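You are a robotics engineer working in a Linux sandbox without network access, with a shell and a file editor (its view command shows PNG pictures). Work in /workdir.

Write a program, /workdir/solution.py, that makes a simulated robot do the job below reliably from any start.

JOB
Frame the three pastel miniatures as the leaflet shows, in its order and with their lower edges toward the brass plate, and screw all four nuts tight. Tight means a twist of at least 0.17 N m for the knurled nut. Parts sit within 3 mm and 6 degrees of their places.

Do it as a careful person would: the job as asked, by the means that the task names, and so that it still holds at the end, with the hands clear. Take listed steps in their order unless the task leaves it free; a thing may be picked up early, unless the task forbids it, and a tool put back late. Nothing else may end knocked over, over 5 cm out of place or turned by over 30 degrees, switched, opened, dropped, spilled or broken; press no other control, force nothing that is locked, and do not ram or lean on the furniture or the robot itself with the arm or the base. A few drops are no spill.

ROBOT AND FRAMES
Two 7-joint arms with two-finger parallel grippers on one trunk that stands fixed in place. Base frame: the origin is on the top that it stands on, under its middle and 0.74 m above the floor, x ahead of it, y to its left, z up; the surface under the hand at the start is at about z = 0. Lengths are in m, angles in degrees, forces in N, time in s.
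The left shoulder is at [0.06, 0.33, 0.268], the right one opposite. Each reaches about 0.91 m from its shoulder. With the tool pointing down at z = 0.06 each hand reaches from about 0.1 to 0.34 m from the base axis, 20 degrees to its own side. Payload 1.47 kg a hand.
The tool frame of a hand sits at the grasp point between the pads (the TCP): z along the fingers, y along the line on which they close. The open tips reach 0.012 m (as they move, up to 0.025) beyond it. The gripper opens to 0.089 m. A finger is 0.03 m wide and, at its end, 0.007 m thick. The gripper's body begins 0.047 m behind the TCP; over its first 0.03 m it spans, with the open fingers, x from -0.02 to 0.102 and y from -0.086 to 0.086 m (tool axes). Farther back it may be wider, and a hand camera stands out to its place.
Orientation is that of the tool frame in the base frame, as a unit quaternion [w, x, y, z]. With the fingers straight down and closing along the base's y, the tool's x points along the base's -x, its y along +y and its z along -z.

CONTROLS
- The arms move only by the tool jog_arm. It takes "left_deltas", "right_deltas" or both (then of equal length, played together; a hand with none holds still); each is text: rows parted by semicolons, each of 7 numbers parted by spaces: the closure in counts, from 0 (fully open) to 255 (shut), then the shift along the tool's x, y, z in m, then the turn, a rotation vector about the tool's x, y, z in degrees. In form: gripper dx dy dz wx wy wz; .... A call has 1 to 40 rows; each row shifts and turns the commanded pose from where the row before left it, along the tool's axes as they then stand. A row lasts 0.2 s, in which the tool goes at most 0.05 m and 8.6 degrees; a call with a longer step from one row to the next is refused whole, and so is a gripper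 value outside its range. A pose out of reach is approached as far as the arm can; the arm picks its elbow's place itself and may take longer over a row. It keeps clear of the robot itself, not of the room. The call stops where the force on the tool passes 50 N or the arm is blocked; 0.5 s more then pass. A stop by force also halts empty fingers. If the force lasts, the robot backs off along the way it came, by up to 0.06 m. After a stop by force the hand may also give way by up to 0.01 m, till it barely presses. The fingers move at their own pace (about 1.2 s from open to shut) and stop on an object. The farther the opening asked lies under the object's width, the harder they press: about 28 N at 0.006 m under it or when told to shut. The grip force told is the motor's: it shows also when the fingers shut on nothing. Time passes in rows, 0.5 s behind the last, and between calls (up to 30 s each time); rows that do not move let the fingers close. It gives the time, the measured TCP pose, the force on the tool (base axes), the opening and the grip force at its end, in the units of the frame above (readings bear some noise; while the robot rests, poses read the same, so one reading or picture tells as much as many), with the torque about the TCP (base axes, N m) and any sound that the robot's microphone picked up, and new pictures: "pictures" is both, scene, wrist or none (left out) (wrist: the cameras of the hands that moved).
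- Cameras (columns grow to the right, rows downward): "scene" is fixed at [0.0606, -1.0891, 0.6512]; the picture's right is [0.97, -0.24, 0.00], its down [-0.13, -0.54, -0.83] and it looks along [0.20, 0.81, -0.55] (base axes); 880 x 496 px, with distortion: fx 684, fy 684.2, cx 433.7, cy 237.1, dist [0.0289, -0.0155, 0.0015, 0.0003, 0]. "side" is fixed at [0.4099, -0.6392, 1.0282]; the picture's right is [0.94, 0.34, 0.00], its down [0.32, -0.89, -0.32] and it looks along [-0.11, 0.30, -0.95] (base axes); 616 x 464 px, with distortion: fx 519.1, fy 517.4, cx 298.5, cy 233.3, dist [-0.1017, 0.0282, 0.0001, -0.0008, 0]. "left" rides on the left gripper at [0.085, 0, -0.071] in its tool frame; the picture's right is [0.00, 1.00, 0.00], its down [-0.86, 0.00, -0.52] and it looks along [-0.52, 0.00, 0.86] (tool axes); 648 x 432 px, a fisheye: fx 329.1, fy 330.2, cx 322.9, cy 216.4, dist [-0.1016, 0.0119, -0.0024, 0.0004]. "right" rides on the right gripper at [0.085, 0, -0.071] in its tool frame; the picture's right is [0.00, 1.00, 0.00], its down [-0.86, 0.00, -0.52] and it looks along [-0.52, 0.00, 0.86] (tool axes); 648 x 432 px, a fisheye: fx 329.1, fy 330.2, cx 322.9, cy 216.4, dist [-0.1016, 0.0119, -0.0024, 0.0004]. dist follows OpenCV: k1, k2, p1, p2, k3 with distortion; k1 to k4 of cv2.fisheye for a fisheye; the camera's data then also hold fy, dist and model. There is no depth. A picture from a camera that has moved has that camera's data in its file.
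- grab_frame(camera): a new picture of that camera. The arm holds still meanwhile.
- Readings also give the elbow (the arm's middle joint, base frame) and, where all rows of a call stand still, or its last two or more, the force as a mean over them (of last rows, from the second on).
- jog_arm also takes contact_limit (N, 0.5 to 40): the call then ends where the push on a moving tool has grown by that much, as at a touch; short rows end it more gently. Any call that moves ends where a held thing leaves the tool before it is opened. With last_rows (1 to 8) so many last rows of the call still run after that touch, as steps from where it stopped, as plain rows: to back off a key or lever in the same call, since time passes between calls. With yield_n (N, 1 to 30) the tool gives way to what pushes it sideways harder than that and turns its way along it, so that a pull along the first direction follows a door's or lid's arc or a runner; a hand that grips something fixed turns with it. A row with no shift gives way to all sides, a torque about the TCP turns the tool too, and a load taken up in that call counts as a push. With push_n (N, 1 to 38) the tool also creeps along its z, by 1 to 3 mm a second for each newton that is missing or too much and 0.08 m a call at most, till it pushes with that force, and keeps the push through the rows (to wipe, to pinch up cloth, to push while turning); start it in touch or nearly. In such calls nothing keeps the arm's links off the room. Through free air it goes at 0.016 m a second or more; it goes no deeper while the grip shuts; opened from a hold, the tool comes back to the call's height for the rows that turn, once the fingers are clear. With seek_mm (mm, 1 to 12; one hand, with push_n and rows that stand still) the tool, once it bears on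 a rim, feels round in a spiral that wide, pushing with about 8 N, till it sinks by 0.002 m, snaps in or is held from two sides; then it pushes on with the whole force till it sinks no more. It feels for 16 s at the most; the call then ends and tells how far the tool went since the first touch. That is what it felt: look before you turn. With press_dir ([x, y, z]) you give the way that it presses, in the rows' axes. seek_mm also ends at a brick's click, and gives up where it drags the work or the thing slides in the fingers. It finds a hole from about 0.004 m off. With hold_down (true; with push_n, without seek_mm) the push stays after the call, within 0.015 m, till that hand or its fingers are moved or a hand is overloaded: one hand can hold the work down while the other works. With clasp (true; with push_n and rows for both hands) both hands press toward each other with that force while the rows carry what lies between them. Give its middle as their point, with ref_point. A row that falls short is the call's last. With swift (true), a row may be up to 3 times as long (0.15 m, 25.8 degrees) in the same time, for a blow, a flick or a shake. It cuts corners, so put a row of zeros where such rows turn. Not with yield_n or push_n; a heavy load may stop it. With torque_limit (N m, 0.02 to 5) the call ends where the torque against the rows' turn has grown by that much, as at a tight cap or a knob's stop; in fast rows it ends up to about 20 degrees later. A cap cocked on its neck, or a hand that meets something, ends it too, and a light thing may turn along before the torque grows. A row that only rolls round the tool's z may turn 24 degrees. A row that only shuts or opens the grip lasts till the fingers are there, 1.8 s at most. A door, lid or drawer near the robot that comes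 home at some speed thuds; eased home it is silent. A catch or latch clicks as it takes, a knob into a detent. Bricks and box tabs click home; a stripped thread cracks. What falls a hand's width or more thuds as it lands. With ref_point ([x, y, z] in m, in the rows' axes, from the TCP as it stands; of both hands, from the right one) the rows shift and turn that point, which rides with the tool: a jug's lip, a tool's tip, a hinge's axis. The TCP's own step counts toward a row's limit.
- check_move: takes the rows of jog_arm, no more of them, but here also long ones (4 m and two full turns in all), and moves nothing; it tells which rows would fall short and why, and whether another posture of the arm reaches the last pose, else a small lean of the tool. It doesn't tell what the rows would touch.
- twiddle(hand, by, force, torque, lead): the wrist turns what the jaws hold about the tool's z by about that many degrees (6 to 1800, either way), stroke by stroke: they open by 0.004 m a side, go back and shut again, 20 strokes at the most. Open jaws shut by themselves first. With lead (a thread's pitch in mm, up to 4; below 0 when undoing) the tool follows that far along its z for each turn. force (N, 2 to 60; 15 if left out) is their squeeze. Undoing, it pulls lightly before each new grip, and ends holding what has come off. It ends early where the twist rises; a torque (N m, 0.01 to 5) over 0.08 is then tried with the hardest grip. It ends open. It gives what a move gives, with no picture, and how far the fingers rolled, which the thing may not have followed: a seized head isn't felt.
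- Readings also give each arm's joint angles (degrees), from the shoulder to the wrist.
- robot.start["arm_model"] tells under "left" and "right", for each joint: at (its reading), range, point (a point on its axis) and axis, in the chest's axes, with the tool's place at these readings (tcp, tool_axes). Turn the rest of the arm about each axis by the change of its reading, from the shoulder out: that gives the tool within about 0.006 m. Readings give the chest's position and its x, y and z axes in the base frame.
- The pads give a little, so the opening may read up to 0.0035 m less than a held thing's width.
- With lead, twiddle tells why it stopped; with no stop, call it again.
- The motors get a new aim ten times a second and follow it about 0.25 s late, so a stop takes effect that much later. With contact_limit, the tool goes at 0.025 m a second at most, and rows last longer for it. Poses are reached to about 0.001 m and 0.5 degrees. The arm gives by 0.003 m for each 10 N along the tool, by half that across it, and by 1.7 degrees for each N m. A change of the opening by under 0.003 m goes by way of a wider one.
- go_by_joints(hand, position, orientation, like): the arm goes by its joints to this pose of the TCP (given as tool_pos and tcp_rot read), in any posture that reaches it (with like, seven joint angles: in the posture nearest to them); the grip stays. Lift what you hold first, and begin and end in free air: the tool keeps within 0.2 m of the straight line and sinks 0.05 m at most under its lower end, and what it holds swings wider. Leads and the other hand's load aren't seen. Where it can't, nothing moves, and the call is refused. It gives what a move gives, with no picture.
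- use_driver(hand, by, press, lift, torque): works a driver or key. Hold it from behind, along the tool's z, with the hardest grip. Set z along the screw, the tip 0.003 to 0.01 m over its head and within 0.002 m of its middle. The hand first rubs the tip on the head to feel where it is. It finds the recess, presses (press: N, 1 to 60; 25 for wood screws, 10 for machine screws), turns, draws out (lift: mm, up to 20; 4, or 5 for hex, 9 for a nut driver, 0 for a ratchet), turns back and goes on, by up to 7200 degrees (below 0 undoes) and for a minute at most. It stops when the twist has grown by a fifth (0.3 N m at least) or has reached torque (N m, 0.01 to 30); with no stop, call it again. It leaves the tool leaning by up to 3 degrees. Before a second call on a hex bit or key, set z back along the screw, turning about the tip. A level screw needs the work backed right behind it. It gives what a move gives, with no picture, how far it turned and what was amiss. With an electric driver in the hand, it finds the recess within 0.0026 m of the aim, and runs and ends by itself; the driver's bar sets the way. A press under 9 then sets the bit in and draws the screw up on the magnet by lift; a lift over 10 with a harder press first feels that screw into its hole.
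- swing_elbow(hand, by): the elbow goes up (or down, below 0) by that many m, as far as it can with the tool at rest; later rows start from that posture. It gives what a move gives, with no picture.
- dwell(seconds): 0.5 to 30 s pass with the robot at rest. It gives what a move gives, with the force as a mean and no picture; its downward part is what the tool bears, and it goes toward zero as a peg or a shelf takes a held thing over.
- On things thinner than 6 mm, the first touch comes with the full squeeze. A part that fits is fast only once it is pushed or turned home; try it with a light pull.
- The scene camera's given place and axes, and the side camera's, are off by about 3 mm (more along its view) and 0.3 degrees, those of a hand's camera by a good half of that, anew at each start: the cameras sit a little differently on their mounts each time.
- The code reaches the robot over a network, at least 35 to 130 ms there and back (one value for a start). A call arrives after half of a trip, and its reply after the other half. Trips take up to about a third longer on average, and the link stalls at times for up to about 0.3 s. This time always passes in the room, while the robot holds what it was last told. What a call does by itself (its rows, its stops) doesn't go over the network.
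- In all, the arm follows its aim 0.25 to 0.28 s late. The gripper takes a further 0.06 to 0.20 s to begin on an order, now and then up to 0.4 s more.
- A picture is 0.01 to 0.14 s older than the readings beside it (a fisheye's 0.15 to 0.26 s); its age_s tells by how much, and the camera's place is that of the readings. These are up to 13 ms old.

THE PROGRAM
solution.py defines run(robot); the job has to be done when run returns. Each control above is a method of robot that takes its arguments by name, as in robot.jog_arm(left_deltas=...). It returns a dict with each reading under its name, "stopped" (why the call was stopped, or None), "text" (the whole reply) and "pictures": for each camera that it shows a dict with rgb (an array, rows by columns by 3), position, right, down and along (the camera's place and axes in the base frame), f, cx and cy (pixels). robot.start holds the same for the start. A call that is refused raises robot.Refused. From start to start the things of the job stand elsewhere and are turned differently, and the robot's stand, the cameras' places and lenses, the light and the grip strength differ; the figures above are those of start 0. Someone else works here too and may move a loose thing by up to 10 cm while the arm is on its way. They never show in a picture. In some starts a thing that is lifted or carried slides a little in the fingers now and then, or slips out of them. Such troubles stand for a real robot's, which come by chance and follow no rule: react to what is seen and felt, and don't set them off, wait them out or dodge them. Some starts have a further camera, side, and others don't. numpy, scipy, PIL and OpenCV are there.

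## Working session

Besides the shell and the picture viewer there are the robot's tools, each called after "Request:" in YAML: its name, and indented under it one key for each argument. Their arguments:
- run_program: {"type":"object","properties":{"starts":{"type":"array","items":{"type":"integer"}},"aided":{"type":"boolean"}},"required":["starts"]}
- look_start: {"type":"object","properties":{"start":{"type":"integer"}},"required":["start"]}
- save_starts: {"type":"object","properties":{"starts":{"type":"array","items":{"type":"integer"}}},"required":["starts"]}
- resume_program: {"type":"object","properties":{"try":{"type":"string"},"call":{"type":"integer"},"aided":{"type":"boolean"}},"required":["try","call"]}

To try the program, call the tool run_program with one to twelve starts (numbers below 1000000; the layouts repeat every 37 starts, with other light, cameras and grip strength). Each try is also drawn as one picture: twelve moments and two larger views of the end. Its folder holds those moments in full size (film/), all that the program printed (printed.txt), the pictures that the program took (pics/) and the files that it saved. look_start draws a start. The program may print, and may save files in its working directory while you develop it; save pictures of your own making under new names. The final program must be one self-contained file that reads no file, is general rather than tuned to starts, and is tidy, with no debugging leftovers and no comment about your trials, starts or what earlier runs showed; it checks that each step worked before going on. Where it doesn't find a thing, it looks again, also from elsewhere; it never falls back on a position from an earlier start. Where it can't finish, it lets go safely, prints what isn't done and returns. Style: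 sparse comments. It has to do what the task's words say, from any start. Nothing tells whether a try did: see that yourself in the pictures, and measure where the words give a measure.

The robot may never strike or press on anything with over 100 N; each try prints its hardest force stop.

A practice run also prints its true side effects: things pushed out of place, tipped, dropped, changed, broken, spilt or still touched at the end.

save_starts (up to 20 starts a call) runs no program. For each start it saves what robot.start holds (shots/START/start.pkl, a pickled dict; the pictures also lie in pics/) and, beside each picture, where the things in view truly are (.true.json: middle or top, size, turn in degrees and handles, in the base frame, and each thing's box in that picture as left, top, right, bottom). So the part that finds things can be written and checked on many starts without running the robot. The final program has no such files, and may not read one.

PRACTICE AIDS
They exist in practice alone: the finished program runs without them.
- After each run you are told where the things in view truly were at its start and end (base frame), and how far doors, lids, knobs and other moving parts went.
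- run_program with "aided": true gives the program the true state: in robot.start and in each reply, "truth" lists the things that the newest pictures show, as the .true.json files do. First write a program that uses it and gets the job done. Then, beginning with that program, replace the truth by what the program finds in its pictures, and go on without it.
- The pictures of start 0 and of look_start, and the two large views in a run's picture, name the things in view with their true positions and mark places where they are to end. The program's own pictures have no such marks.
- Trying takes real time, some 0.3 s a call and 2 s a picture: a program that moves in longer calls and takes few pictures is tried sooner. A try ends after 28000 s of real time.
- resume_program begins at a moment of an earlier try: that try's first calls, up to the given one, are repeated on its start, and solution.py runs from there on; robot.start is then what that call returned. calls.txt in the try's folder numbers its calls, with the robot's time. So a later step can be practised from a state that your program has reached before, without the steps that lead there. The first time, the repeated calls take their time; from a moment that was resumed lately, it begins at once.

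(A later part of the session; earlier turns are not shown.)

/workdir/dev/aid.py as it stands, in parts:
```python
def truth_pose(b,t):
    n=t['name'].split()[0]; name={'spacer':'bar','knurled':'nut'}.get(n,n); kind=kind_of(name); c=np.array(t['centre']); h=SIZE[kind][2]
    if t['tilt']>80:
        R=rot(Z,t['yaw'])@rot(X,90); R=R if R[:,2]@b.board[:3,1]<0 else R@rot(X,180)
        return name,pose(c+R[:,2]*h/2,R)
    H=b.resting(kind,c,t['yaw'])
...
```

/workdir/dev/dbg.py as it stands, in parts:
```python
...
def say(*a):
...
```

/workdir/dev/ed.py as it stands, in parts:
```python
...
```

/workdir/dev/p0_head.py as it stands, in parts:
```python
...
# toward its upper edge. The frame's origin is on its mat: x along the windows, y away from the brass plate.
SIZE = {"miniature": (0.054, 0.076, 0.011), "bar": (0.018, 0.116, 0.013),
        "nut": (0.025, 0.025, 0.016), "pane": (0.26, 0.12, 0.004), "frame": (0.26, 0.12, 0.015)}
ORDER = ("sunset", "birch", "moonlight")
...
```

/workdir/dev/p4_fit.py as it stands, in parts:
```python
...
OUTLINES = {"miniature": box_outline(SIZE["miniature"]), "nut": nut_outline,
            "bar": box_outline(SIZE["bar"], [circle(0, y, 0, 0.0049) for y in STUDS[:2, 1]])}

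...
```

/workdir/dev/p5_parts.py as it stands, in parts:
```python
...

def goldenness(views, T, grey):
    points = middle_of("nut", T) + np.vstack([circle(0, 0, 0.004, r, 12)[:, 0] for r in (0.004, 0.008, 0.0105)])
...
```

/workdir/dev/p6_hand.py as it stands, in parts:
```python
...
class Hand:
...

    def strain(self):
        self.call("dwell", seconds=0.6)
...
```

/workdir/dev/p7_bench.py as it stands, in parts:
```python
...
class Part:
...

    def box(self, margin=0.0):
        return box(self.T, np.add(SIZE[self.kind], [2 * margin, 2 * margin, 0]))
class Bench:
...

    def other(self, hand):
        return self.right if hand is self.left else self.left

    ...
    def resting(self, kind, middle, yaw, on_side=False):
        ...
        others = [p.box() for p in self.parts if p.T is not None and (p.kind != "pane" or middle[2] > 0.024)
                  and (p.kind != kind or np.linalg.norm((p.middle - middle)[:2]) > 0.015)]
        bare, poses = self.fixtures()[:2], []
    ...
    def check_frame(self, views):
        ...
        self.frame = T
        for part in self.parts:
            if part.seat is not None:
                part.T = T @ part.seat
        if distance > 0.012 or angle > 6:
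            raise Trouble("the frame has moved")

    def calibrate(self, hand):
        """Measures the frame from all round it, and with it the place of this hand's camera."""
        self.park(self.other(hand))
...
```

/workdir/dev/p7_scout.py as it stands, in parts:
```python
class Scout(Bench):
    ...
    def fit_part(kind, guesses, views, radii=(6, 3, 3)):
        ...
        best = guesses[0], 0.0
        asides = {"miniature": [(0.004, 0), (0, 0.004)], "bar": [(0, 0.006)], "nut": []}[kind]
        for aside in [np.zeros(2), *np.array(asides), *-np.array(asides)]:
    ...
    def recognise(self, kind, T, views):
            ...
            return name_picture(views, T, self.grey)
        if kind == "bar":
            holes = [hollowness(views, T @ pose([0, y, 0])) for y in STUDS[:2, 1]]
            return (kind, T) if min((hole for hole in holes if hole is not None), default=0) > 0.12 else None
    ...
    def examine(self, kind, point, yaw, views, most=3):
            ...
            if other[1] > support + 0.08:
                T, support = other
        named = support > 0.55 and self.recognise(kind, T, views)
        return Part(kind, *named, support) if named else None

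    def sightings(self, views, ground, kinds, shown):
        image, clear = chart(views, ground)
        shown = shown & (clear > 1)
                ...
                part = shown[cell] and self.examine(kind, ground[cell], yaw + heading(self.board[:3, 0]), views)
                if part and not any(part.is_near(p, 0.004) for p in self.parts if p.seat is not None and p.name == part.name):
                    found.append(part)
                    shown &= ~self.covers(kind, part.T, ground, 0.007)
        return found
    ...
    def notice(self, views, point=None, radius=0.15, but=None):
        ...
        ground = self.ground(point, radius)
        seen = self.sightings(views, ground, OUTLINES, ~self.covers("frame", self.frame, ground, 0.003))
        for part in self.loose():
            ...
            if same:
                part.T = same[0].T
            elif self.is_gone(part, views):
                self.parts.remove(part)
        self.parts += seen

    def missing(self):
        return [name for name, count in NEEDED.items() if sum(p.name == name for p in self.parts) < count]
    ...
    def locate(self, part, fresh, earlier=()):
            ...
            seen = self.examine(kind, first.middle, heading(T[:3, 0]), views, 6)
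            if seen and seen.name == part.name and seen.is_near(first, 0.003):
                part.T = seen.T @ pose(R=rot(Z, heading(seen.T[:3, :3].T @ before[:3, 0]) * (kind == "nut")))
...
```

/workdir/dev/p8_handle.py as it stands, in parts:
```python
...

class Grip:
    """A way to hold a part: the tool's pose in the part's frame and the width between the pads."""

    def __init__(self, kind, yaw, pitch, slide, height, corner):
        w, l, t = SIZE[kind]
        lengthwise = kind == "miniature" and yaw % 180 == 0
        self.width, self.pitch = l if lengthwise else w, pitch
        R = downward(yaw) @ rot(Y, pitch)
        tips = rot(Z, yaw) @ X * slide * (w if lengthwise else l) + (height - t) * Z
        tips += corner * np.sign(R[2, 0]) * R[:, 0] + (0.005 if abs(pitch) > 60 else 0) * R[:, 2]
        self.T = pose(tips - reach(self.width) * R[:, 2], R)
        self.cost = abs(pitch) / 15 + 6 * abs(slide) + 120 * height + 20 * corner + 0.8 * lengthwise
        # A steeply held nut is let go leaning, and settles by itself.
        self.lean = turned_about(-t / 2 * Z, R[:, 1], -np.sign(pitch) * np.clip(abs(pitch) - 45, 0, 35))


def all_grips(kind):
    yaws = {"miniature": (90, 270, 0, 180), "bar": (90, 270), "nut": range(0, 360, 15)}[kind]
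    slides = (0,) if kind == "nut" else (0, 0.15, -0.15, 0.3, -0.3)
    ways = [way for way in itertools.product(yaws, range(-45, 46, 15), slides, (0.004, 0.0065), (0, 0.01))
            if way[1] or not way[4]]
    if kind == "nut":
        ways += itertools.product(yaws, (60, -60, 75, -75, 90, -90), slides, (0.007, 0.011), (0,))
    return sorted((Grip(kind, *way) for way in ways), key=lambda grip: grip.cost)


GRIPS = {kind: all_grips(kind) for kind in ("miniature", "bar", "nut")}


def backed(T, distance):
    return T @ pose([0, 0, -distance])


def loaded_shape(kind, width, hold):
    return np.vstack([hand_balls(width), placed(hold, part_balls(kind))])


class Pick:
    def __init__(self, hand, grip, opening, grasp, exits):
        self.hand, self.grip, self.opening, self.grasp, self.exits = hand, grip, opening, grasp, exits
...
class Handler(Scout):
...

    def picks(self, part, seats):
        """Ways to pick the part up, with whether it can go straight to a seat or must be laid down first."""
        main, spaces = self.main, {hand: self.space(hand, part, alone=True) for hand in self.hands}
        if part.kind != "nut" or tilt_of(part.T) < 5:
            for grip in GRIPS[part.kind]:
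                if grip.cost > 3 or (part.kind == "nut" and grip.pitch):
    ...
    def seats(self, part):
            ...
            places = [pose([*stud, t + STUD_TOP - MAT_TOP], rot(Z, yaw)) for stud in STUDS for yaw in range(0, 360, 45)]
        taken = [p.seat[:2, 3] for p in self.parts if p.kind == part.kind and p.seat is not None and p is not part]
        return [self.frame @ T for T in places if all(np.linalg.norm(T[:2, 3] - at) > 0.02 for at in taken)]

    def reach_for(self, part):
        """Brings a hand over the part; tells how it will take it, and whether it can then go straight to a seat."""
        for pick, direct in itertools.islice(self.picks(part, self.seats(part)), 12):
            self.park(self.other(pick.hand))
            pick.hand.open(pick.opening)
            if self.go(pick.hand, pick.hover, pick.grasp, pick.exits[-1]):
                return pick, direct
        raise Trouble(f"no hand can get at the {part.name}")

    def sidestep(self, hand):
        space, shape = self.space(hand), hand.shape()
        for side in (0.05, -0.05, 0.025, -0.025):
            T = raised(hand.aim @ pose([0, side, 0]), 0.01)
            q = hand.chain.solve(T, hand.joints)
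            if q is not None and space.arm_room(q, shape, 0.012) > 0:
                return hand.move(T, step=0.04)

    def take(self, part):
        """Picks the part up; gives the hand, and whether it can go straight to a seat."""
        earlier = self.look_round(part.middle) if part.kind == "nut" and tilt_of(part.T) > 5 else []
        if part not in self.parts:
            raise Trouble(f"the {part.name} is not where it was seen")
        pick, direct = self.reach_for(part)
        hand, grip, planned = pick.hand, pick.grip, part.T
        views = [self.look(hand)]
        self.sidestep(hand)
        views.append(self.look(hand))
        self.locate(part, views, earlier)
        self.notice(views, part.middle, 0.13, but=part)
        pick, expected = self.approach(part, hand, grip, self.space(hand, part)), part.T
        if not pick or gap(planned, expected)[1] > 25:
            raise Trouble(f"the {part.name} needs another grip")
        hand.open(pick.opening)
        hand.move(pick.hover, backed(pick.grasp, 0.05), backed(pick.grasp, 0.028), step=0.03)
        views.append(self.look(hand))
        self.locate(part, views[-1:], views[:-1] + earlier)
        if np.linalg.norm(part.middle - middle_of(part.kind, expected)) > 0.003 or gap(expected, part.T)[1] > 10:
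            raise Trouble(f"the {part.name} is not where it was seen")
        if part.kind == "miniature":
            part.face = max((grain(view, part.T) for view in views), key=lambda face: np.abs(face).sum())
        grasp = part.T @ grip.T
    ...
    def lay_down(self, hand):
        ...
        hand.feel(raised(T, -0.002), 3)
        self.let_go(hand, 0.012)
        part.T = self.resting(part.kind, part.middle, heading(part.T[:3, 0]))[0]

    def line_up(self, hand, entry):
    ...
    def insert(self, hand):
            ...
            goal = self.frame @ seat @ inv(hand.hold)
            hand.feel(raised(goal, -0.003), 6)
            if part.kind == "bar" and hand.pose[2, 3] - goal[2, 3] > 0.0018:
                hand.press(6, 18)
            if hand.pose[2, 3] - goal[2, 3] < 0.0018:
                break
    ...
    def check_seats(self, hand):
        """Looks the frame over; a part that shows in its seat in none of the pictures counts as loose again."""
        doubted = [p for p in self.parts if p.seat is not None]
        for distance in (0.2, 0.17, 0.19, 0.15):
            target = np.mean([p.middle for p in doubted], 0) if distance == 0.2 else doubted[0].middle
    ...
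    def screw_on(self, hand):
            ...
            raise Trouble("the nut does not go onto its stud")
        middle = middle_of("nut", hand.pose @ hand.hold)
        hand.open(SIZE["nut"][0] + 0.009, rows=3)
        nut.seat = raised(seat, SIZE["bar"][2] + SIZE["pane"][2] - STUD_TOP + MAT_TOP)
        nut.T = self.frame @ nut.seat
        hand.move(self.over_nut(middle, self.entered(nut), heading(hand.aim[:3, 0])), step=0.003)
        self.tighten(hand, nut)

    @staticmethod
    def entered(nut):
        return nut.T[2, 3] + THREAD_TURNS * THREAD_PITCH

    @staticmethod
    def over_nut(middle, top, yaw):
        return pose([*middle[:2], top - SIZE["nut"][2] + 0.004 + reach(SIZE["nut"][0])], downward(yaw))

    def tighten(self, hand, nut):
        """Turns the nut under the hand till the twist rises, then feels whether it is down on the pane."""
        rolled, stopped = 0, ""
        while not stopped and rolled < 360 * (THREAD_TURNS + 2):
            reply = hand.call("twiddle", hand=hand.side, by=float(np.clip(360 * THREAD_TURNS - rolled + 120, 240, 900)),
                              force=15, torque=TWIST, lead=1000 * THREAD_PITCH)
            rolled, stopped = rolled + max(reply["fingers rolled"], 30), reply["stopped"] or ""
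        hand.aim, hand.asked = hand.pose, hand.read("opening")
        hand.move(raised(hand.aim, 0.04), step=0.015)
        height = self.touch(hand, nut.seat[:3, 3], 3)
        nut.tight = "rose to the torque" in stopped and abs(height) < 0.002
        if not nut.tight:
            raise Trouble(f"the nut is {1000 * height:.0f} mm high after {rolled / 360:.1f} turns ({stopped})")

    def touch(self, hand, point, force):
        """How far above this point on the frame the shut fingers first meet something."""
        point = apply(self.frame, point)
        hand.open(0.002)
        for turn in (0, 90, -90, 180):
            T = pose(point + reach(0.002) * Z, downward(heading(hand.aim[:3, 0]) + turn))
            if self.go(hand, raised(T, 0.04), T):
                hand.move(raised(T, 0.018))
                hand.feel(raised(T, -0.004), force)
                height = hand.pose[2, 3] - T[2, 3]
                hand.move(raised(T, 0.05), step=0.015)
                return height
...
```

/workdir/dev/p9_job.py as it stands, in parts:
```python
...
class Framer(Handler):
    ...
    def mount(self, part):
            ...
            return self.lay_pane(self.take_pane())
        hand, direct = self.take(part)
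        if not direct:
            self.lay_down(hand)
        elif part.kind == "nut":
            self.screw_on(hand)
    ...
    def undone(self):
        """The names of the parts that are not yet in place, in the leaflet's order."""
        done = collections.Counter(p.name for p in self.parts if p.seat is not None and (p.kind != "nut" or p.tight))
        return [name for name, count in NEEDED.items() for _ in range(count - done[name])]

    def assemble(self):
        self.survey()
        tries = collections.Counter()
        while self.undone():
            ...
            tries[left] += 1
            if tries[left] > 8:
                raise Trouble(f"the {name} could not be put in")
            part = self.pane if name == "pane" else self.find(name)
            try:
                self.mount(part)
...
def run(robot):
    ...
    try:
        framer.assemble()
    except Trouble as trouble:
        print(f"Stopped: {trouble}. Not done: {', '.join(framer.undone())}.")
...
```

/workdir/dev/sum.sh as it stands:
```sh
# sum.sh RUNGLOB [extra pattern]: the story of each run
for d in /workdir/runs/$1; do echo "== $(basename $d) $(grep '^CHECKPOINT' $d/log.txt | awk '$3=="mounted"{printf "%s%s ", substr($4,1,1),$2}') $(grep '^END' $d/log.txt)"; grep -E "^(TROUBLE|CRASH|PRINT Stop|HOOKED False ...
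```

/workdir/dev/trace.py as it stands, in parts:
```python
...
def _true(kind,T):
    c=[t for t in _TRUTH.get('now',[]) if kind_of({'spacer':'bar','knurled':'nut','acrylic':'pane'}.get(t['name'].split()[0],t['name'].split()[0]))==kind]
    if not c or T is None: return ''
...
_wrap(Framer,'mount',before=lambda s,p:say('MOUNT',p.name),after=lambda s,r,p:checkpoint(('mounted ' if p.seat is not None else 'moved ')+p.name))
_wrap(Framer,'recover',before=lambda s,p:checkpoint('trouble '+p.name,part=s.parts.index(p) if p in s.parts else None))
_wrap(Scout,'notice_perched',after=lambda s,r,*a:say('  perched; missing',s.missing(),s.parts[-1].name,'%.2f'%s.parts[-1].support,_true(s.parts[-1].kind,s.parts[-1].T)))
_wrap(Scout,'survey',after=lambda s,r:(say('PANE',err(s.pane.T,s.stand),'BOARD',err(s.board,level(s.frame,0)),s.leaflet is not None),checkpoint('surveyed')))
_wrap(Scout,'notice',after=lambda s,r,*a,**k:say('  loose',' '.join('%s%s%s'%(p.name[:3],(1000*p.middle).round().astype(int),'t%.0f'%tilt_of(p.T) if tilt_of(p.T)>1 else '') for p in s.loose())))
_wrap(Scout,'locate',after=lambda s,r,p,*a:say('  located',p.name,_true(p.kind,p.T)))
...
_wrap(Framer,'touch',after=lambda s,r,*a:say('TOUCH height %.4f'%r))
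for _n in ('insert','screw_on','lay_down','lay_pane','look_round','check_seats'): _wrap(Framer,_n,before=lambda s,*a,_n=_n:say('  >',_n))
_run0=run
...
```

```bash
cd /workdir && cat > /tmp/a.py <<'E'
exec(open('/workdir/dev/lib.py').read())
show('026_start33',[63,64,65],cols=2,scale=1)
E
python3 /tmp/a.py
```

```text
(no output)
```

View /workdir/v/a.png

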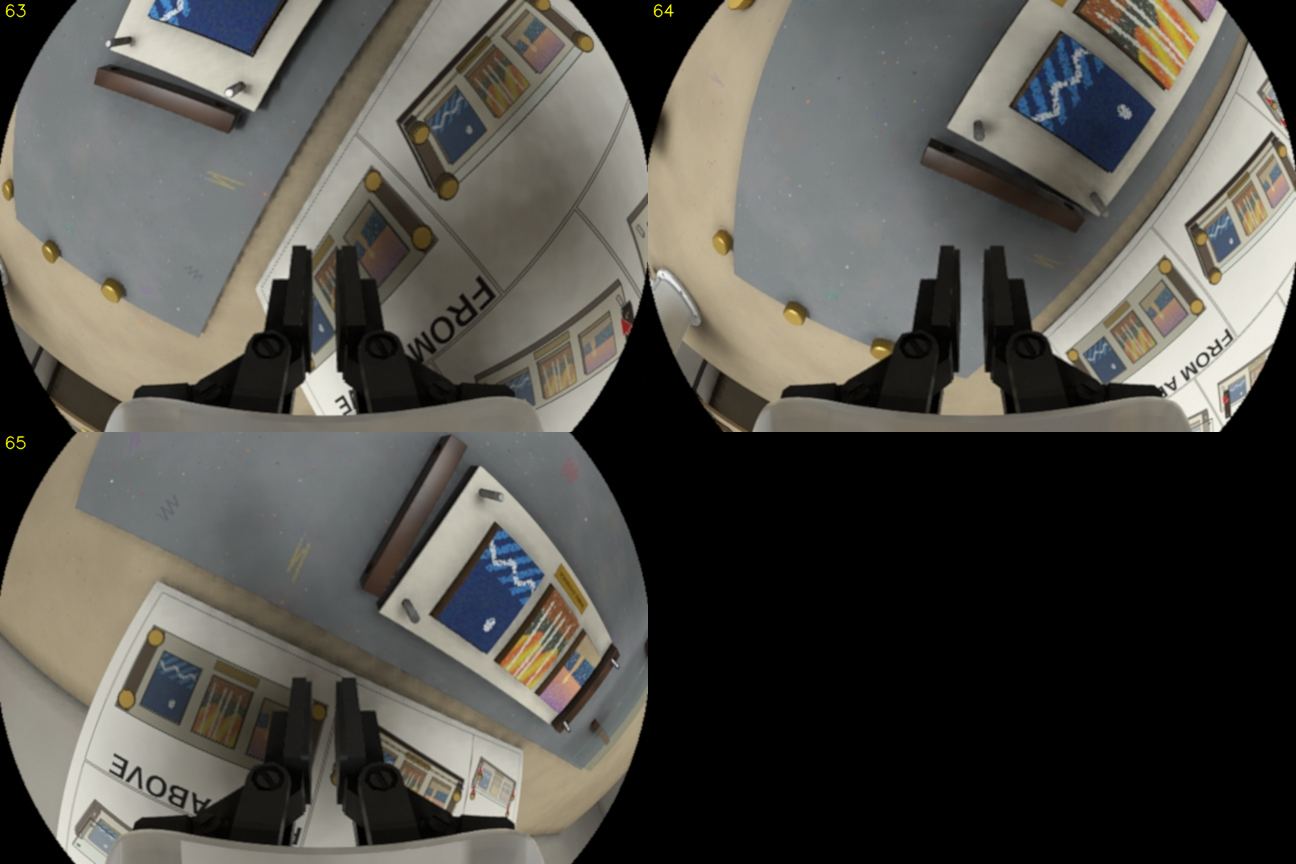

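```bash
cd /workdir && W=190 sh dev/lg.sh 026_start20 "no hand can get" 14 22 | grep -v "view" ; echo; grep -E "^(MOUNT|TOOK|TROUBLE|  loose|  perched|  located|  >|HOOK|  watched|   !!)" runs/026_start5/log.txt | sed -n 45,110p | cut -c1-170
```

```text
 gauged sunset [-0.1 -0.2 -0.76 0. 0. -0. ] off [-0.7 -0.2 0.2] yaw -90/-90 tilt 0/0
 r jog #91 150s [ 0.432 -0.1775 0.0661] o0.0540 F [0.4, 0.9, 0.9] follow<move<line_up<insert
 gauged sunset [ 0.1 -0.2 -0.24 0. 0. -0. ] off [-0.4 0.3 -0.2] yaw -90/-90 tilt 0/0
 r jog #94 153s [ 0.4324 -0.1771 0.0584] o0.0540 F [0.2, 0.4, -0.7] follow<move<line_up<insert
 r jog #95 155s [ 0.4322 -0.1781 0.0492] o0.0540 F [-0.7, 0.1, -0.2] TOUCH feel<insert<mount
 r jog #96 156s [ 0.4322 -0.1781 0.0492] o0.0540 F [0.1, -0.1, 0.2] follow<move<insert
 r jog #97 157s [ 0.4318 -0.1792 0.0494] o0.0614 F [0.3, -0.1, 0.1] follow<open<let_go<insert
 r jog #98 159s [ 0.4323 -0.1789 0.137 ] o0.0614 F [0.9, 0.6, 0.1] follow<move<let_go<insert
 > check_seats
 r go_ #99 161s [ 0.4025 -0.1918 0.1482] o0.0614 F [-0.2, 0.5, 0.1] [ 21 -13 1 145 0 48 0] swing<go<look_at<check_seats
CHECKPOINT 101 mounted sunset
MOUNT birch
TROUBLE in take no hand can get at the birch
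PRINT Trying again: no hand can get at the birch.
CHECKPOINT 101 trouble birch
 > look_round
 r go_ #102 168s [ 0.2382 -0.2357 0.1377] o0.0614 F [0.0, 0.1, -0.6] [ 27 -56 1 174 1 62 5] swing<go<look_from<<genexpr>
 r go_ #105 173s [ 0.2374 -0.3779 0.1374] o0.0614 F [-0.6, -0.6, -0.5] [ -16 -63 1 176 1 67 -128] swing<go<look_from<<genexpr>
 r go_ #108 177s [ 0.2674 -0.3805 0.138 ] o0.0614 F [0.8, 0.8, -0.4] [-13 -52 0 172 0 60 -36] swing<go<look_from<<genexpr>
 loose moo[275 -78 16] nut[ 464 -555 18] nut[ 483 -506 18] nut[ 236 -513 18] nut[ 210 -584 13]t93 bar[ 393 -560 17] bar[ 143 -582 6] bir[ 289 -284 16]
 perched; missing [] birch 0.87 off [-0.1 0.3 -0.5] yaw -50/-50 tilt 0/0
MOUNT birch
 r jog #111 180s [ 0.2673 -0.3805 0.138 ] o0.0762 F [0.5, 0.3, -0.9] follow<open<reach_for<take
 r go_ #112 181s [ 0.2898 -0.2831 0.1162] o0.0762 F [0.0, -0.1, 0.0] [ 11 -41 0 171 0 50 -29] swing<go<reach_for<take
 r jog #115 184s [ 0.3224 -0.3197 0.1265] o0.0762 F [0.2, 0.3, 0.5] follow<move<sidestep<take
 located birch off [-0.2 -0.2 -0.5] yaw -50/-50 tilt 0/0
 loose moo[275 -78 16] nut[ 464 -555 18] nut[ 483 -506 18] nut[ 236 -513 18] nut[ 210 -584 13]t93 bar[ 393 -560 17] bar[ 143 -582 6] bir[ 289 -284 16]
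 r jog #118 186s [ 0.3223 -0.3193 0.1265] o0.0762 F [0.1, -0.2, -0.3] follow<open<take
 r jog #119 188s [ 0.2894 -0.2856 0.0651] o0.0762 F [-0.7, 0.4, 0.6] follow<move<take

  > insert
TROUBLE in insert the moonlight cannot reach its seat
  > lay_down
  > look_round
  loose nut[ 694 -572   18] nut[ 643 -376   18] nut[ 618 -577   18] nut[ 546 -544    8] bar[ 735 -401   17] bar[ 806 -408   17] moo[ 409 -596    6]
  perched; missing [] moonlight 0.93 off [-0.5  0.4 -0.5] yaw 0/0 tilt 0/0
MOUNT moonlight
  located moonlight off [-0.3 -0.  -0.5] yaw -0/0 tilt 0/0
  loose nut[ 694 -572   18] nut[ 643 -376   18] nut[ 618 -577   18] nut[ 546 -544    8] bar[ 735 -401   17] bar[ 806 -408   17] moo[ 409 -596    5]
  located moonlight off [-0.2 -0.  -0.5] yaw -0/0 tilt 0/0
TOOK moonlight right 0 0.5 True
  > insert
TROUBLE in insert the moonlight cannot reach its seat
  > lay_down
  > look_round
  loose nut[ 694 -572   18] nut[ 643 -376   18] nut[ 618 -577   18] nut[ 546 -544    8] bar[ 735 -401   17] bar[ 806 -408   17] moo[ 409 -595    6]
  perched; missing [] moonlight 0.97 off [-0.1  0.1 -0.5] yaw 0/0 tilt 0/0
MOUNT moonlight
  located moonlight off [-0.2 -0.5 -0.5] yaw 0/0 tilt 0/0
  loose nut[ 694 -572   18] nut[ 643 -376   18] nut[ 618 -577   18] nut[ 546 -544    8] bar[ 735 -401   17] bar[ 806 -408   17] moo[ 409 -596    5]
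  located moonlight off [-0.  -0.5 -0.5] yaw 0/0 tilt 0/0
   !! r jog_arm the moonlight slipped out of the fingers follow<move<take o 0.0442 [ 0.4082 -0.5954  0.1112]
TROUBLE in take the moonlight slipped out of the fingers
  > look_round
  loose nut[ 694 -572   18] nut[ 643 -376   18] nut[ 617 -577   18] nut[ 546 -544    8] bar[ 735 -401   17] bar[ 806 -408   17] moo[ 404 -598    6]
  perched; missing [] moonlight 0.95 off [-0.7 -0.3 -0.5] yaw 16/16 tilt 0/0
MOUNT moonlight
  located moonlight off [-0.2 -0.3 -0.5] yaw 16/16 tilt 0/0
  loose nut[ 694 -572   18] nut[ 643 -376   18] nut[ 617 -577   18] nut[ 546 -544    8] bar[ 735 -401   17] bar[ 806 -408   17] moo[ 405 -598    5]
  located moonlight off [-0.1 -0.4 -0.5] yaw 16/16 tilt 0/0
TOOK moonlight right 0 0.5 True
  > insert
  > check_seats
MOUNT bar
  located bar off [-0.1  0.1 -0.5] yaw 116/-64 tilt 0/0
  loose nut[ 694 -572   18] nut[ 643 -375   18] nut[ 617 -577   18] nut[ 546 -544    8] bar[ 735 -401   17] bar[ 805 -407   17]
  located bar off [-0.   0.3 -0.5] yaw 116/-64 tilt 0/0
TOOK bar right 0 0.5 True
  > insert
  > check_seats
MOUNT bar
  located bar off [-0.5 -0.7 -0.5] yaw -42/-42 tilt 0/0
  loose nut[ 694 -572   18] nut[ 643 -375   18] nut[ 617 -577   18] nut[ 546 -544    8] bar[ 804 -408   17]
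  located bar off [-0.5 -0.7 -0.5] yaw -42/-42 tilt 0/0
TOOK bar right 15 1.7 True
  > insert
TROUBLE in insert the bar cannot reach its seat
  > lay_down
   !! r jog_arm the bar slipped out of the fingers follow<move<lay_down o 0.0085 [ 0.409  -0.5926  0.0455]
TROUBLE in lay_down the bar slipped out of the fingers
  > look_round
  loose nut[ 694 -572   18] nut[ 643 -375   18] nut[ 618 -578   18] nut[ 546 -544    8] bar[ 419 -595    7]
  perched; missing [] bar 0.84 off [-0.5 -0.2 -0.5] yaw -6/-6 tilt 0/0
MOUNT bar
  located bar off [-0.  -0.9 -0.5] yaw -6/-6 tilt 0/0
  loose nut[ 694 -572   18] nut[ 643 -375   18] nut[ 618 -578   18] nut[ 546 -544    8] bar[ 419 -596    7]
  located bar off [ 0.  -0.9 -0.5] yaw -6/-6 tilt 0/0
TOOK bar right 0 0.5 True
  > insert
TROUBLE in insert the bar cannot reach its seat
  > lay_down
  > look_round
  loose nut[ 694 -572   18] nut[ 643 -375   18] nut[ 617 -577   18] nut[ 546 -544    8] bar[ 408 -595    7]
  perched; missing [] bar 0.84 off [ 0.1  0.2 -0.5] yaw -0/0 tilt 0/0
MOUNT bar
  located bar off [ 0.4 -0.5 -0.5] yaw 0/0 tilt 0/0
```

```bash
cd /workdir && grep -E "^  loose" runs/026_start20/log.txt | head -5 | cut -c1-220; cat > /tmp/a.py <<'E'
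exec(open('/workdir/dev/lib.py').read())
R=records('026_start33'); b=bench(R[63]); b.parts=[p for p in b.parts if not (p.kind=='bar' and p.seat is None)]
views=[mkview(R[i]) for i in (63,64,65)]
SIZE['edgewise']=(0.013,0.116,0.018); OUTLINES['edgewise']=box_outline(SIZE['edgewise'])
pt=np.array([0.422,0.104,0.019])
for dz in (0,0.006):
  g=b.ground(pt,0.2)+dz*Z
  image,clear=chart(views,g); shown=(clear>1)&~b.covers('frame',b.frame,g,0.003); image-=b.grey
  e=edges_by_heading(image,shown)
  for k in ('bar','edgewise'):
    for cell,yaw in spot_boxes(k,e,image):
        y=yaw+heading(b.board[:3,0])
        out=[]
        for kk in ('bar','edgewise'):
            T,s=b.fit_part(kk,b.resting(kk,g[cell],y),views); out.append((kk,round(s,2),middle_of(kk,T),round(tilt_of(T))))
        print(dz,k,g[cell],yaw,out)
T=pose([0.422,0.104,0.028],rot(Z,94)); T,s=b.fit_part('edgewise',[T],views); print(T[:3,3],s)
for v in views:
    print(np.median(tints(v.sample(v.project(sheet(T,0.003,0.05,0.003)))).reshape(-1,3),0)-b.grey)
for sgn in (1,-1): print([hollowness(views,T@pose([sgn*0.0065,y,-0.009],rot(Y,90*sgn))) for y in (-0.045,0.045)])
E
python3 /tmp/a.py
```

```text
  loose moo[275 -78  16] bir[ 289 -284   16] sun[ 213 -391   13]t16 nut[ 464 -555   18] nut[ 483 -506   18] nut[ 236 -513   18] nut[ 210 -584   13]t93 bar[ 393 -560   17] bar[ 143 -582    6]
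  loose moo[275 -78  16] bir[ 289 -284   16] sun[ 213 -391   13]t16 nut[ 464 -555   18] nut[ 483 -506   18] nut[ 236 -513   18] nut[ 210 -584   13]t93 bar[ 393 -560   17] bar[ 143 -582    6] nut[ 309 -293   23]t89
  loose moo[275 -78  16] bir[ 289 -284   16] sun[ 189 -751    5] nut[ 464 -555   18] nut[ 483 -506   18] nut[ 236 -513   18] nut[ 210 -584   13]t93 bar[ 393 -560   17] bar[ 143 -582    6] nut[ 309 -293   23]t89
  loose moo[275 -78  16] nut[ 464 -555   18] nut[ 483 -506   18] nut[ 236 -513   18] nut[ 210 -584   13]t93 bar[ 393 -560   17] bar[ 143 -582    6] bir[ 289 -284   16]
  loose moo[275 -78  16] nut[ 464 -555   18] nut[ 483 -506   18] nut[ 236 -513   18] nut[ 210 -584   13]t93 bar[ 393 -560   17] bar[ 143 -582    6] bir[ 289 -284   16]Traceback (most recent call last):
  File "/tmp/a.py", line 15, in <module>
    T,s=b.fit_part(kk,b.resting(kk,g[cell],y),views); out.append((kk,round(s,2),middle_of(kk,T),round(tilt_of(T))))
        ~~~~~~~~~~^^^^^^^^^^^^^^^^^^^^^^^^^^^^^^^^^^
  File "<string>", line 1293, in fit_part
KeyError: 'edgewise'
```

```bash
cd /workdir && cp -r dev dev_bak3 && cd dev && python3 - <<'E'
from ed import *
sub('p0_head.py','''SIZE = {"miniature": (0.054, 0.076, 0.011), "bar": (0.018, 0.116, 0.013),
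''','''SIZE = {"miniature": (0.054, 0.076, 0.011), "bar": (0.018, 0.116, 0.013), "edgewise bar": (0.013, 0.116, 0.018),
''')
sub('p4_fit.py','''            "bar": box_outline(SIZE["bar"], [circle(0, y, 0, 0.0049) for y in STUDS[:2, 1]])}''','''            "bar": box_outline(SIZE["bar"], [circle(0, y, 0, 0.0049) for y in STUDS[:2, 1]]),
            "edgewise bar": box_outline(SIZE["edgewise bar"])}''')
sub('p7_scout.py','''asides = {"miniature": [(0.004, 0), (0, 0.004)], "bar": [(0, 0.006)], "nut": []}[kind]''','''asides = {"miniature": [(0.004, 0), (0, 0.004)], "nut": []}.get(kind, [(0, 0.006), (0.003, 0)])''')
E
cd ..; sed -i "s/^SIZE\['edgewise'\].*//; s/'edgewise'/'edgewise bar'/g" /tmp/a.py; python3 /tmp/a.py
```

```text
0 bar [0.422 0.102 0.022] 0 [('bar', np.float64(0.37), array([0.421, 0.107, 0.017]), 0), ('edgewise bar', np.float64(0.9), array([0.421, 0.104, 0.019]), 0)]
0 edgewise bar [0.422 0.104 0.022] 5 [('bar', np.float64(0.43), array([0.421, 0.105, 0.025]), 52), ('edgewise bar', np.float64(0.9), array([0.421, 0.104, 0.019]), 0)]
0.006 bar [0.424 0.104 0.028] 0 [('bar', np.float64(0.38), array([0.423, 0.107, 0.017]), 0), ('edgewise bar', np.float64(0.9), array([0.421, 0.104, 0.019]), 0)]
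0.006 bar [0.534 0.176 0.022] 90 [('bar', np.float64(0.51), array([0.533, 0.183, 0.009]), 45), ('edgewise bar', np.float64(0.28), array([0.537, 0.175, 0.009]), 0)]
0.006 edgewise bar [0.42  0.104 0.028] 5 [('bar', np.float64(0.43), array([0.421, 0.105, 0.025]), 52), ('edgewise bar', np.float64(0.9), array([0.421, 0.104, 0.019]), 0)]
0.006 edgewise bar [0.554 0.174 0.018] 110 [('bar', np.float64(0.19), array([0.555, 0.168, 0.013]), 41), ('edgewise bar', np.float64(0.13), array([0.552, 0.177, 0.009]), 0)]
0.006 edgewise bar [0.534 0.172 0.022] 90 [('bar', np.float64(0.5), array([0.533, 0.178, 0.009]), 45), ('edgewise bar', np.float64(0.27), array([0.537, 0.173, 0.009]), 0)]
[0.421 0.104 0.028] 0.9007269468741553
[ 0.21   0.213 -0.244]
[ 0.284  0.344 -1.041]
[ 0.196  0.187 -0.326]
[None, np.float32(0.75789094)]
[None, None]
```

```bash
cd /workdir/dev && python3 - <<'E'
from ed import *
sub('p7_scout.py','''        if kind == "bar":
            holes =''','''        if kind == "edgewise bar":
            return ("bar", T) if is_brown(views, T, self.grey) else None
        if kind == "bar":
            holes =''')
sub('p7_scout.py','''                T, support = other
        named =''','''                T, support = other
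        if kind == "bar" and 0.2 < support < 0.8:
            other = self.fit_part("edgewise bar", self.resting("edgewise bar", point, yaw), views)
            if other[1] > max(support + 0.08, 0.65):
                kind, (T, support) = "edgewise bar", other
        named =''')
sub('p7_scout.py','''seen = self.sightings(views, ground, OUTLINES, ~self.covers("frame", self.frame, ground, 0.003))''',
 '''seen = self.sightings(views, ground, ("miniature", "nut", "bar"),
                              ~self.covers("frame", self.frame, ground, 0.003))''')
sub('p7_scout.py','''                part.T = same[0].T
''','''                part.kind, part.T = same[0].kind, same[0].T
''')
sub('p7_scout.py','''        self.parts += seen

''','''        known = self.fixtures()[2:3] + self.part_boxes()
        self.parts += [p for p in seen if p.kind != "nut" or room_to_boxes(p.balls(), known) > -0.005]

''')
sub('p7_scout.py','''if seen and seen.name == part.name and seen.is_near(first, 0.003):''','''if seen and (seen.kind, seen.name) == (kind, part.name) and seen.is_near(first, 0.003):''')
sub('p7_scout.py','''                if part and not any(part.is_near(p, 0.004) for p in self.parts if p.seat is not None and p.name == part.name):
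                    found.append(part)
                    shown &= ~self.covers(kind, part.T, ground, 0.007)''','''                if part and not any(p.name == part.name and part.is_near(p, 0.004) for p in self.seated()):
                    found.append(part)
                    shown &= ~self.covers(part.kind, part.T, ground, 0.007)''')
sub('p7_bench.py','''    def box(self, margin=0.0):''','''    def balls(self):
        return placed(self.T, part_balls(self.kind))

    def box(self, margin=0.0):''')
sub('p7_bench.py','''    def other(self, hand):
''','''    def seated(self):
        return [p for p in self.parts if p.seat is not None]

    def other(self, hand):
''')
sub('p7_bench.py','''        for part in self.parts:
            if part.seat is not None:
                part.T = T @ part.seat
''','''        for part in self.seated():
            part.T = T @ part.seat
''')
sub('p7_bench.py','''and (p.kind != kind or np.linalg.norm((p.middle - middle)[:2]) > 0.015)]''','''and (not kind.endswith(kind_of(p.name)) or np.linalg.norm((p.middle - middle)[:2]) > 0.015)]''')
sub('p5_parts.py','''def goldenness(''','''def is_brown(views, T, grey):
    points = sheet(T, 0.003, 0.051, 0.003).reshape(-1, 3)
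    seen = np.vstack([tints(view.sample(view.project(points)))[view.shows(view.project(points))] for view in views])
    red, _, light = np.median(seen, 0) - grey if len(seen) else np.zeros(3)
    return red > 0.08 and light < red / 2


def goldenness(''')

# grips
cut('p8_handle.py','class Grip:','def backed(','''class Grip:
    """A way to hold a part: the tool's pose in the part's frame and the width between the pads.

    A part that lies the wrong way up is let go with a lean, from which it settles by itself."""

    def __init__(self, kind, yaw, pitch, slide, height, corner):
        w, l, t = SIZE[kind]
        lengthwise = kind == "miniature" and yaw % 180 == 0
        self.width, self.pitch = l if lengthwise else w, pitch
        R = downward(yaw) @ rot(Y, pitch)
        tips = rot(Z, yaw) @ X * slide * (w if lengthwise else l) + (height - t) * Z
        tips += corner * np.sign(R[2, 0]) * R[:, 0] + (0.005 if 60 < abs(pitch) <= 90 else 0) * R[:, 2]
        self.T = pose(tips - reach(self.width) * R[:, 2], R)
        self.cost = abs(pitch) / 15 + 6 * abs(slide) + 120 * height + 20 * corner + 0.8 * lengthwise
        if kind == "edgewise bar":
            self.lean = turned_about([w / 2, 0, -t], Y, 48)
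        elif abs(pitch) > 90:
            self.lean = raised(turned_about(-t / 2 * Z, R[:, 1], -np.sign(pitch) * 90), (w - t) / 2)
        else:
            self.lean = turned_about(-t / 2 * Z, R[:, 1], -np.sign(pitch) * np.clip(abs(pitch) - 45, 0, 35))


def all_grips(kind):
    yaws = {"miniature": (90, 270, 0, 180), "nut": range(0, 360, 15)}.get(kind, (90, 270))
    slides = (0,) if kind == "nut" else (0, 0.15, -0.15, 0.3, -0.3)
    ways = [way for way in itertools.product(yaws, range(-45, 46, 15), slides, (0.004, 0.0065), (0, 0.01))
            if way[1] or not way[4]]
    if kind == "nut":
        ways += itertools.product(yaws, (60, -60, 75, -75, 90, -90), slides, (0.007, 0.011), (0,))
        ways += itertools.product(yaws, (135, -135), slides, (0.0105, 0.0085), (-0.01,))
    if kind == "edgewise bar":
        ways = itertools.product(yaws, (0, 15, -15), slides, (0.0115,), (0,))
    return sorted((Grip(kind, *way) for way in ways), key=lambda grip: grip.cost)


GRIPS = {kind: all_grips(kind) for kind in OUTLINES}


''')
sub('p8_handle.py','''        if part.kind != "nut" or tilt_of(part.T) < 5:
            for grip''','''        if part.kind in ("miniature", "bar") or (part.kind == "nut" and tilt_of(part.T) < 5):
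            for grip''')
sub('p8_handle.py','''    def picks(self, part, seats):''','''    def picks(self, part):''')
sub('p8_handle.py','''        if part.kind in ("miniature", "bar") or (part.kind == "nut" and tilt_of(part.T) < 5):
''','''        if part.kind in ("miniature", "bar") or (part.kind == "nut" and tilt_of(part.T) < 5):
            seats = self.seats(part)
''')
sub('p8_handle.py','''        taken = [p.seat[:2, 3] for p in self.parts if p.kind == part.kind and p.seat is not None and p is not part]''','''        taken = [p.seat[:2, 3] for p in self.seated() if p.kind == part.kind]''')
cut('p8_handle.py','    def reach_for(','    def sidestep(','''    def reach_for(self, part):
        """Brings a hand over the part; tells how it will take it, and whether it can then go straight to a seat."""
        for _ in range(2):
            for pick, direct in itertools.islice(self.picks(part), 12):
                self.park(self.other(pick.hand))
                pick.hand.open(pick.opening)
                if self.go(pick.hand, pick.hover, pick.grasp, pick.exits[-1]):
                    return pick, direct
            self.look_again(part)
        self.drag(part)
        raise Trouble(f"no hand could get at the {part.name}")

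    def look_again(self, part):
        views = self.look_round(part.middle)
        if part not in self.parts:
            raise Trouble(f"the {part.name} is not where it was seen")
        return views

    def drag(self, part):
        """Draws a hemmed-in part out into the open, with the shut fingers on top of it."""
        boxes, balls = self.fixtures()[2:] + self.frame_boxes() + self.part_boxes(part), part.balls()

        def room(way):
            return sum(min(room_to_boxes(placed(pose(share * way), balls), boxes), 0.02) for share in (0.2, 0.5, 1))

        ways = sorted((0.03 * rot(Z, yaw) @ X for yaw in range(0, 360, 20)), key=room, reverse=True)
        top = np.r_[part.middle[:2], heights(part.middle[None], [part.box()])]
        for hand, way, yaw in itertools.product(self.by_reach(top), ways[:2], range(0, 360, 30)):
            T, space = pose(top + reach(0.002) * Z, downward(yaw)), self.space(hand, part, alone=True)
            poses = raised(T, 0.04), T, shifted(T, way)
            if min(space.tool_room(at, hand_balls(0.002)) for at in poses) > 0:
                self.park(self.other(hand))
                hand.open(0.002)
                if self.go(hand, *poses):
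                    hand.move(raised(T, 0.014))
                    if hand.feel(raised(T, -0.005), 3):
                        hand.rub(shifted(hand.aim, way), 3)
                    return hand.move(raised(hand.aim, 0.05), step=0.015)

''')
sub('p8_handle.py','''        earlier = self.look_round(part.middle) if part.kind == "nut" and tilt_of(part.T) > 5 else []
        if part not in self.parts:
            raise Trouble(f"the {part.name} is not where it was seen")
''','''        earlier = self.look_again(part) if part.kind == "nut" and tilt_of(part.T) > 5 else []
''')
sub('p8_handle.py','''        self.let_go(hand, 0.012)
        part.T = self.resting(part.kind, part.middle, heading(part.T[:3, 0]))[0]
''','''        self.let_go(hand, 0.006 if part.kind == "edgewise bar" else 0.012)
''')
sub('p8_handle.py','''            hand.feel(raised(goal, -0.003), 6)
            if part.kind == "bar" and hand.pose[2, 3] - goal[2, 3] > 0.0018:
                hand.press(6, 18)
''','''            hand.feel(raised(goal, -0.003), 6)
            hand.press(6, 18 if hand.pose[2, 3] - goal[2, 3] > 0.006 else 6)
''')
sub('p8_handle.py','''        doubted = [p for p in self.parts if p.seat is not None]
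''','''        doubted = self.seated()
''')
cut('p8_handle.py','        middle = middle_of("nut", hand.pose @ hand.hold)','    def touch(','''        middle = middle_of("nut", hand.pose @ hand.hold)
        hand.open(SIZE["nut"][0] + 0.009, rows=3)
        nut.seat = raised(seat, SIZE["bar"][2] + SIZE["pane"][2] - STUD_TOP + MAT_TOP)
        nut.T = self.frame @ nut.seat
        top = nut.T[2, 3] + THREAD_TURNS * THREAD_PITCH
        hand.move(self.over_nut(middle, top, heading(hand.aim[:3, 0])), step=0.003)
        self.tighten(hand, nut, THREAD_TURNS)

    @staticmethod
    def over_nut(middle, top, yaw):
        return pose([*middle[:2], top - SIZE["nut"][2] + 0.004 + reach(SIZE["nut"][0])], downward(yaw))

    def tighten(self, hand, nut, turns):
        """Turns the nut under the hand till the twist rises, then feels whether it is down on the pane."""
        rolled, stopped = 0, ""
        while not stopped and rolled < 360 * (turns + 2):
            reply = hand.call("twiddle", hand=hand.side, by=float(np.clip(360 * turns - rolled + 120, 240, 900)),
                              force=15, torque=TWIST, lead=1000 * THREAD_PITCH)
            rolled, stopped = rolled + max(reply["fingers rolled"], 30), reply["stopped"] or ""
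            hand.aim, hand.asked = hand.pose, hand.read("opening")
        hand.move(raised(hand.aim, 0.04), step=0.015)
        height = self.touch(hand, nut.seat[:3, 3], 3)
        nut.tight = "rose to the torque" in stopped and abs(height) < 0.002
        if not nut.tight:
            raise Trouble(f"the nut is {1000 * height:.0f} mm high after {rolled / 360:.1f} turns ({stopped})")

    def retighten(self, nut):
        """Goes on with a nut that was started on its stud, if it is still there."""
        hand = self.main
        self.park(self.other(hand))
        self.check_frame(list(filter(None, [self.look_at(hand, self.frame[:3, 3], 0.2)])))
        height = self.touch(hand, nut.seat[:3, 3], 3)
        if height < -0.003:
            self.parts.remove(nut)
            raise Trouble("the nut is not on its stud")
        hand.open(SIZE["nut"][0] + 0.012)
        for turn in (0, 90, -90, 180):
            T = self.over_nut(nut.middle, nut.T[2, 3] + height, heading(hand.aim[:3, 0]) + turn)
            if self.go(hand, raised(T, 0.04), T):
                hand.move(raised(T, 0.018))
                if not hand.feel(T, 4):
                    return self.tighten(hand, nut, height / THREAD_PITCH)
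                break
        raise Trouble("the fingers do not get round the nut")

''')
sub('p6_hand.py','''    def strain(self):''','''    def rub(self, goal, force):
        """Goes to the goal while pushing straight down."""
        self.call("jog_arm", push_n=force, press_dir=(-self.aim[2, :3]).tolist(),
                  **{f"{self.side}_deltas": "; ".join(self.rows(self.aim, goal, self.asked, 0.003))})
        self.aim = self.pose

    def strain(self):''')
sub('p9_job.py','''        hand, direct = self.take(part)
        if not direct:
            self.lay_down(hand)
''','''        if part.seat is not None:
            return self.retighten(part)
        hand, direct = self.take(part)
        if not direct:
            self.lay_down(hand)
            self.recover(part)
''')
sub('p9_job.py','''        done = collections.Counter(p.name for p in self.parts if p.seat is not None and (p.kind != "nut" or p.tight))''','''        done = collections.Counter(p.name for p in self.seated() if p.kind != "nut" or p.tight)''')
sub('p9_job.py','''            if tries[left] > 8:
                raise Trouble(f"the {name} could not be put in")
            part = self.pane if name == "pane" else self.find(name)
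''','''            if tries[left] > 10:
                raise Trouble(f"the {name} could not be put in")
            started = [p for p in self.seated() if p.kind == "nut" and not p.tight]
            part = self.pane if name == "pane" else started[0] if started else self.find(name)
''')
sub('trace.py',"for _n in ('insert',","for _n in ('drag','retighten','insert',")
sub('trace.py',"{'spacer':'bar','knurled':'nut','acrylic':'pane'}.get(t['name'].split()[0],t['name'].split()[0]))==kind]","{'spacer':'bar','knurled':'nut','acrylic':'pane'}.get(t['name'].split()[0],t['name'].split()[0]))==kind.split()[-1]]")
sub('trace.py',"_wrap(Framer,'recover',before=lambda s,p:checkpoint('trouble '+p.name,","_wrap(Framer,'recover',before=lambda s,p:checkpoint('recover '+p.name,")
sub('trace.py',"(p.name[:3],(1000","(p.name[:3]+'E'*(p.kind[0]=='e'),(1000")
E
sed -i 's/(trouble|moved)/(trouble|recover)/' sum.sh; sh mk.sh trace.py; cd ..; cat > /tmp/a.py <<'E'
exec(open('/workdir/dev/lib.py').read())
R=records('026_start33'); 
b=offline('026_start33/state_287.pkl'); b.parts=[p for p in b.parts if not (p.kind=='bar' and p.seat is None)]
views=[mkview(R[i]) for i in (63,64,65)]
b.notice(views,np.array([0.43,0.13,0.02]),0.2)
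p=b.loose('bar')[0]; print(p.kind,p.middle,p.support)
def tryit(p):
    t=time.time(); 
    for pick,d in itertools.islice(b.picks(p),3):
        sp=b.space(pick.hand,p,alone=True)
        g=b.delivery(p,inv(pick.grip.T),pick.grip.width,[T@pick.grip.lean for T in b.free_spots(p,pick.hand)],sp,pick.last,b.DROP)
        base=[T@pick.grip.lean for T in b.free_spots(p,pick.hand)]; base=min(base,key=lambda T:gap(T,g)[0]+gap(T,g)[1])
        print('  pick',pick.hand.side,pick.grip.pitch,pick.opening,d,'drop',g[2,3]-base[2,3])
    print('t',time.time()-t)
tryit(p)
p.T=shifted(p.T,[0,-0.02,0]); tryit(p)
n=b.loose('nut')[0]; n.T=flipped('nut',pose([0.40,0.04,0.026])); tryit(n)
E
python3 /tmp/a.py
```

```text
edgewise bar [0.421 0.104 0.019] 0.9007337148411293
  pick left 15 0.020999999999999998 False drop 0.0015000000000000013
  pick right 15 0.020999999999999998 False drop 0.0015000000000000013
  pick left -15 0.020999999999999998 False drop 0.0015000000000000013
t 1.182081937789917
  pick left 0 0.034999999999999996 False drop 0.0015000000000000013
  pick right 0 0.034999999999999996 False drop 0.0015000000000000013
  pick left 0 0.034999999999999996 False drop 0.0015000000000000013
t 0.9403133392333984
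  pick left 135 0.047 False drop 0.0045000000000000005
  pick right 135 0.047 False drop 0.0045000000000000005
  pick left -135 0.047 False drop 0.0075
t 4.334461212158203
```

```bash
cd /workdir/dev && python3 - <<'E'
from ed import *
sub('p9_job.py','''    def assemble(self):
        self.survey()
''','''    def assemble(self):
''')
sub('p9_job.py','''        framer.assemble()
''','''        framer.survey()
        framer.assemble()
''')
E
cat > res.py <<'E'

def resume(robot, path, until=None, before=None):
    b, extra = restore(robot, Framer, path)
    if until is not None:
        u0 = b.undone; b.undone = lambda: u0() if len(u0()) > until else []
    try:
        if before: before(b)
        if extra.get('part') is not None: b.recover(b.parts[extra['part']])
        b.assemble()
    except Trouble as e: say('STOPPED', e)
    except Exception: say('CRASH', _tb.format_exc())
    say('END real %.0fs cpu %.0fs undone %s' % (_time.time() - _T0, _time.process_time(), Framer.undone(b)))
    return b
E
cat > e12.py <<'E'
def run(robot): resume(robot, '026_start33/state_287.pkl', 5)
E
sh mk.sh trace.py res.py e12.py; grep -n "^ *28[6-8]" ../runs/026_start33/calls.txt | cut -c1-150
```

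```text
286:286 434.2 s jog_arm
287:287 441.3 s jog_arm
288:288 442.3 s go_by_joints
```

Request:
resume_program:
  try: "026_start33"
  call: 287
  aided: true

```text
start 33: the program ran to its end; ended at 439 s after 0 calls; force stops 0; side effects: frame spacer1 is still touched; picture: runs/027_start33/film.png
truly, at the start (base frame, m): sunset miniature middle [0.342, -0.063, 0.016], turned -89.0 degrees; birch miniature middle [0.304, 0.065, 0.016], turned 17.0 degrees; moonlight miniature middle [0.262, 0.425, 0.016], turned 18.0 degrees; spacer bar middle [0.438, 0.06, 0.017], turned -117.0 degrees; spacer bar middle [0.221, -0.026, 0.016], turned 69.0 degrees; acrylic pane middle [0.373, 0.525, 0.04], turned 0.0 degrees; knurled nut middle [0.162, 0.15, 0.008], turned -153.0 degrees; knurled nut middle [0.313, -0.122, 0.018], turned 162.0 degrees; knurled nut middle [0.414, -0.114, 0.018], turned -137.0 degrees; knurled nut middle [0.204, -0.093, 0.008], turned 112.0 degrees; frame back middle [0.428, 0.25, 0.03], turned -90.0 degrees; framing work board middle [0.373, 0.25, 0.019], turned -90.0 degrees; leaflet middle [0.641, 0.188, 0.133], turned -89.0 degrees
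truly, at the end (base frame, m): sunset miniature middle [0.432, 0.322, 0.028], turned -90.0 degrees; birch miniature middle [0.432, 0.25, 0.028], turned -90.0 degrees; moonlight miniature middle [0.434, 0.179, 0.029], turned -90.0 degrees; spacer bar middle [0.427, 0.369, 0.032], turned 90.0 degrees; spacer bar middle [0.431, 0.131, 0.082], turned -90.0 degrees; acrylic pane middle [0.373, 0.525, 0.04], turned 0.0 degrees; knurled nut middle [0.162, 0.15, 0.008], turned -153.0 degrees; knurled nut middle [0.313, -0.122, 0.018], turned 162.0 degrees; knurled nut middle [0.414, -0.114, 0.018], turned -137.0 degrees; knurled nut middle [0.204, -0.093, 0.008], turned 112.0 degrees; frame back middle [0.428, 0.25, 0.03], turned -90.0 degrees; framing work board middle [0.373, 0.25, 0.019], turned -90.0 degrees; leaflet middle [0.641, 0.188, 0.133], turned -89.0 degrees
```

```bash
cd /workdir && cat runs/027_start33/log.txt | tail -20; tail -3 runs/027_start33/calls.txt; grep -n "#28[5-7] " runs/026_start33/log.txt | cut -c1-120
```

```text
CRASH Traceback (most recent call last):
  File "solution.py", line 2293, in resume
    if extra.get('part') is not None: b.recover(b.parts[extra['part']])
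                                      ~~~~~~~~~^^^^^^^^^^^^^^^^^^^^^^^^
  File "solution.py", line 2253, in _g
    if before: before(self,*a,**k)
               ~~~~~~^^^^^^^^^^^^^
  File "solution.py", line 2266, in <lambda>
    _wrap(Framer,'recover',before=lambda s,p:checkpoint('recover '+p.name,part=s.parts.index(p) if p in s.parts else None))
                                             ~~~~~~~~~~^^^^^^^^^^^^^^^^^^^^^^^^^^^^^^^^^^^^^^^^^^^^^^^^^^^^^^^^^^^^^^^^^^^
  File "solution.py", line 2191, in checkpoint
    _pk.dump(st, open('state_%d.pkl' % _N[0], 'wb')); say('CHECKPOINT', _N[0], tag)
    ~~~~~~~~^^^^^^^^^^^^^^^^^^^^^^^^^^^^^^^^^^^^^^^^
AttributeError: Can't get local object 'resume.<locals>.<lambda>'

END real 450s cpu 2s undone ['bar', 'pane', 'nut', 'nut', 'nut', 'nut']
285 430.7 s jog_arm
286 432.8 s jog_arm
287 439.2 s jog_arm
302:    l jog #285 432s [ 0.2165 -0.0256  0.0384] o0.0180 F [-0.7, 0.2, 0.7]    follow<open<take
303:    l jog #286 434s [ 0.2157 -0.0255  0.1136] o0.0180 F [0.5, 0.5, 0.3]    follow<move<take
```

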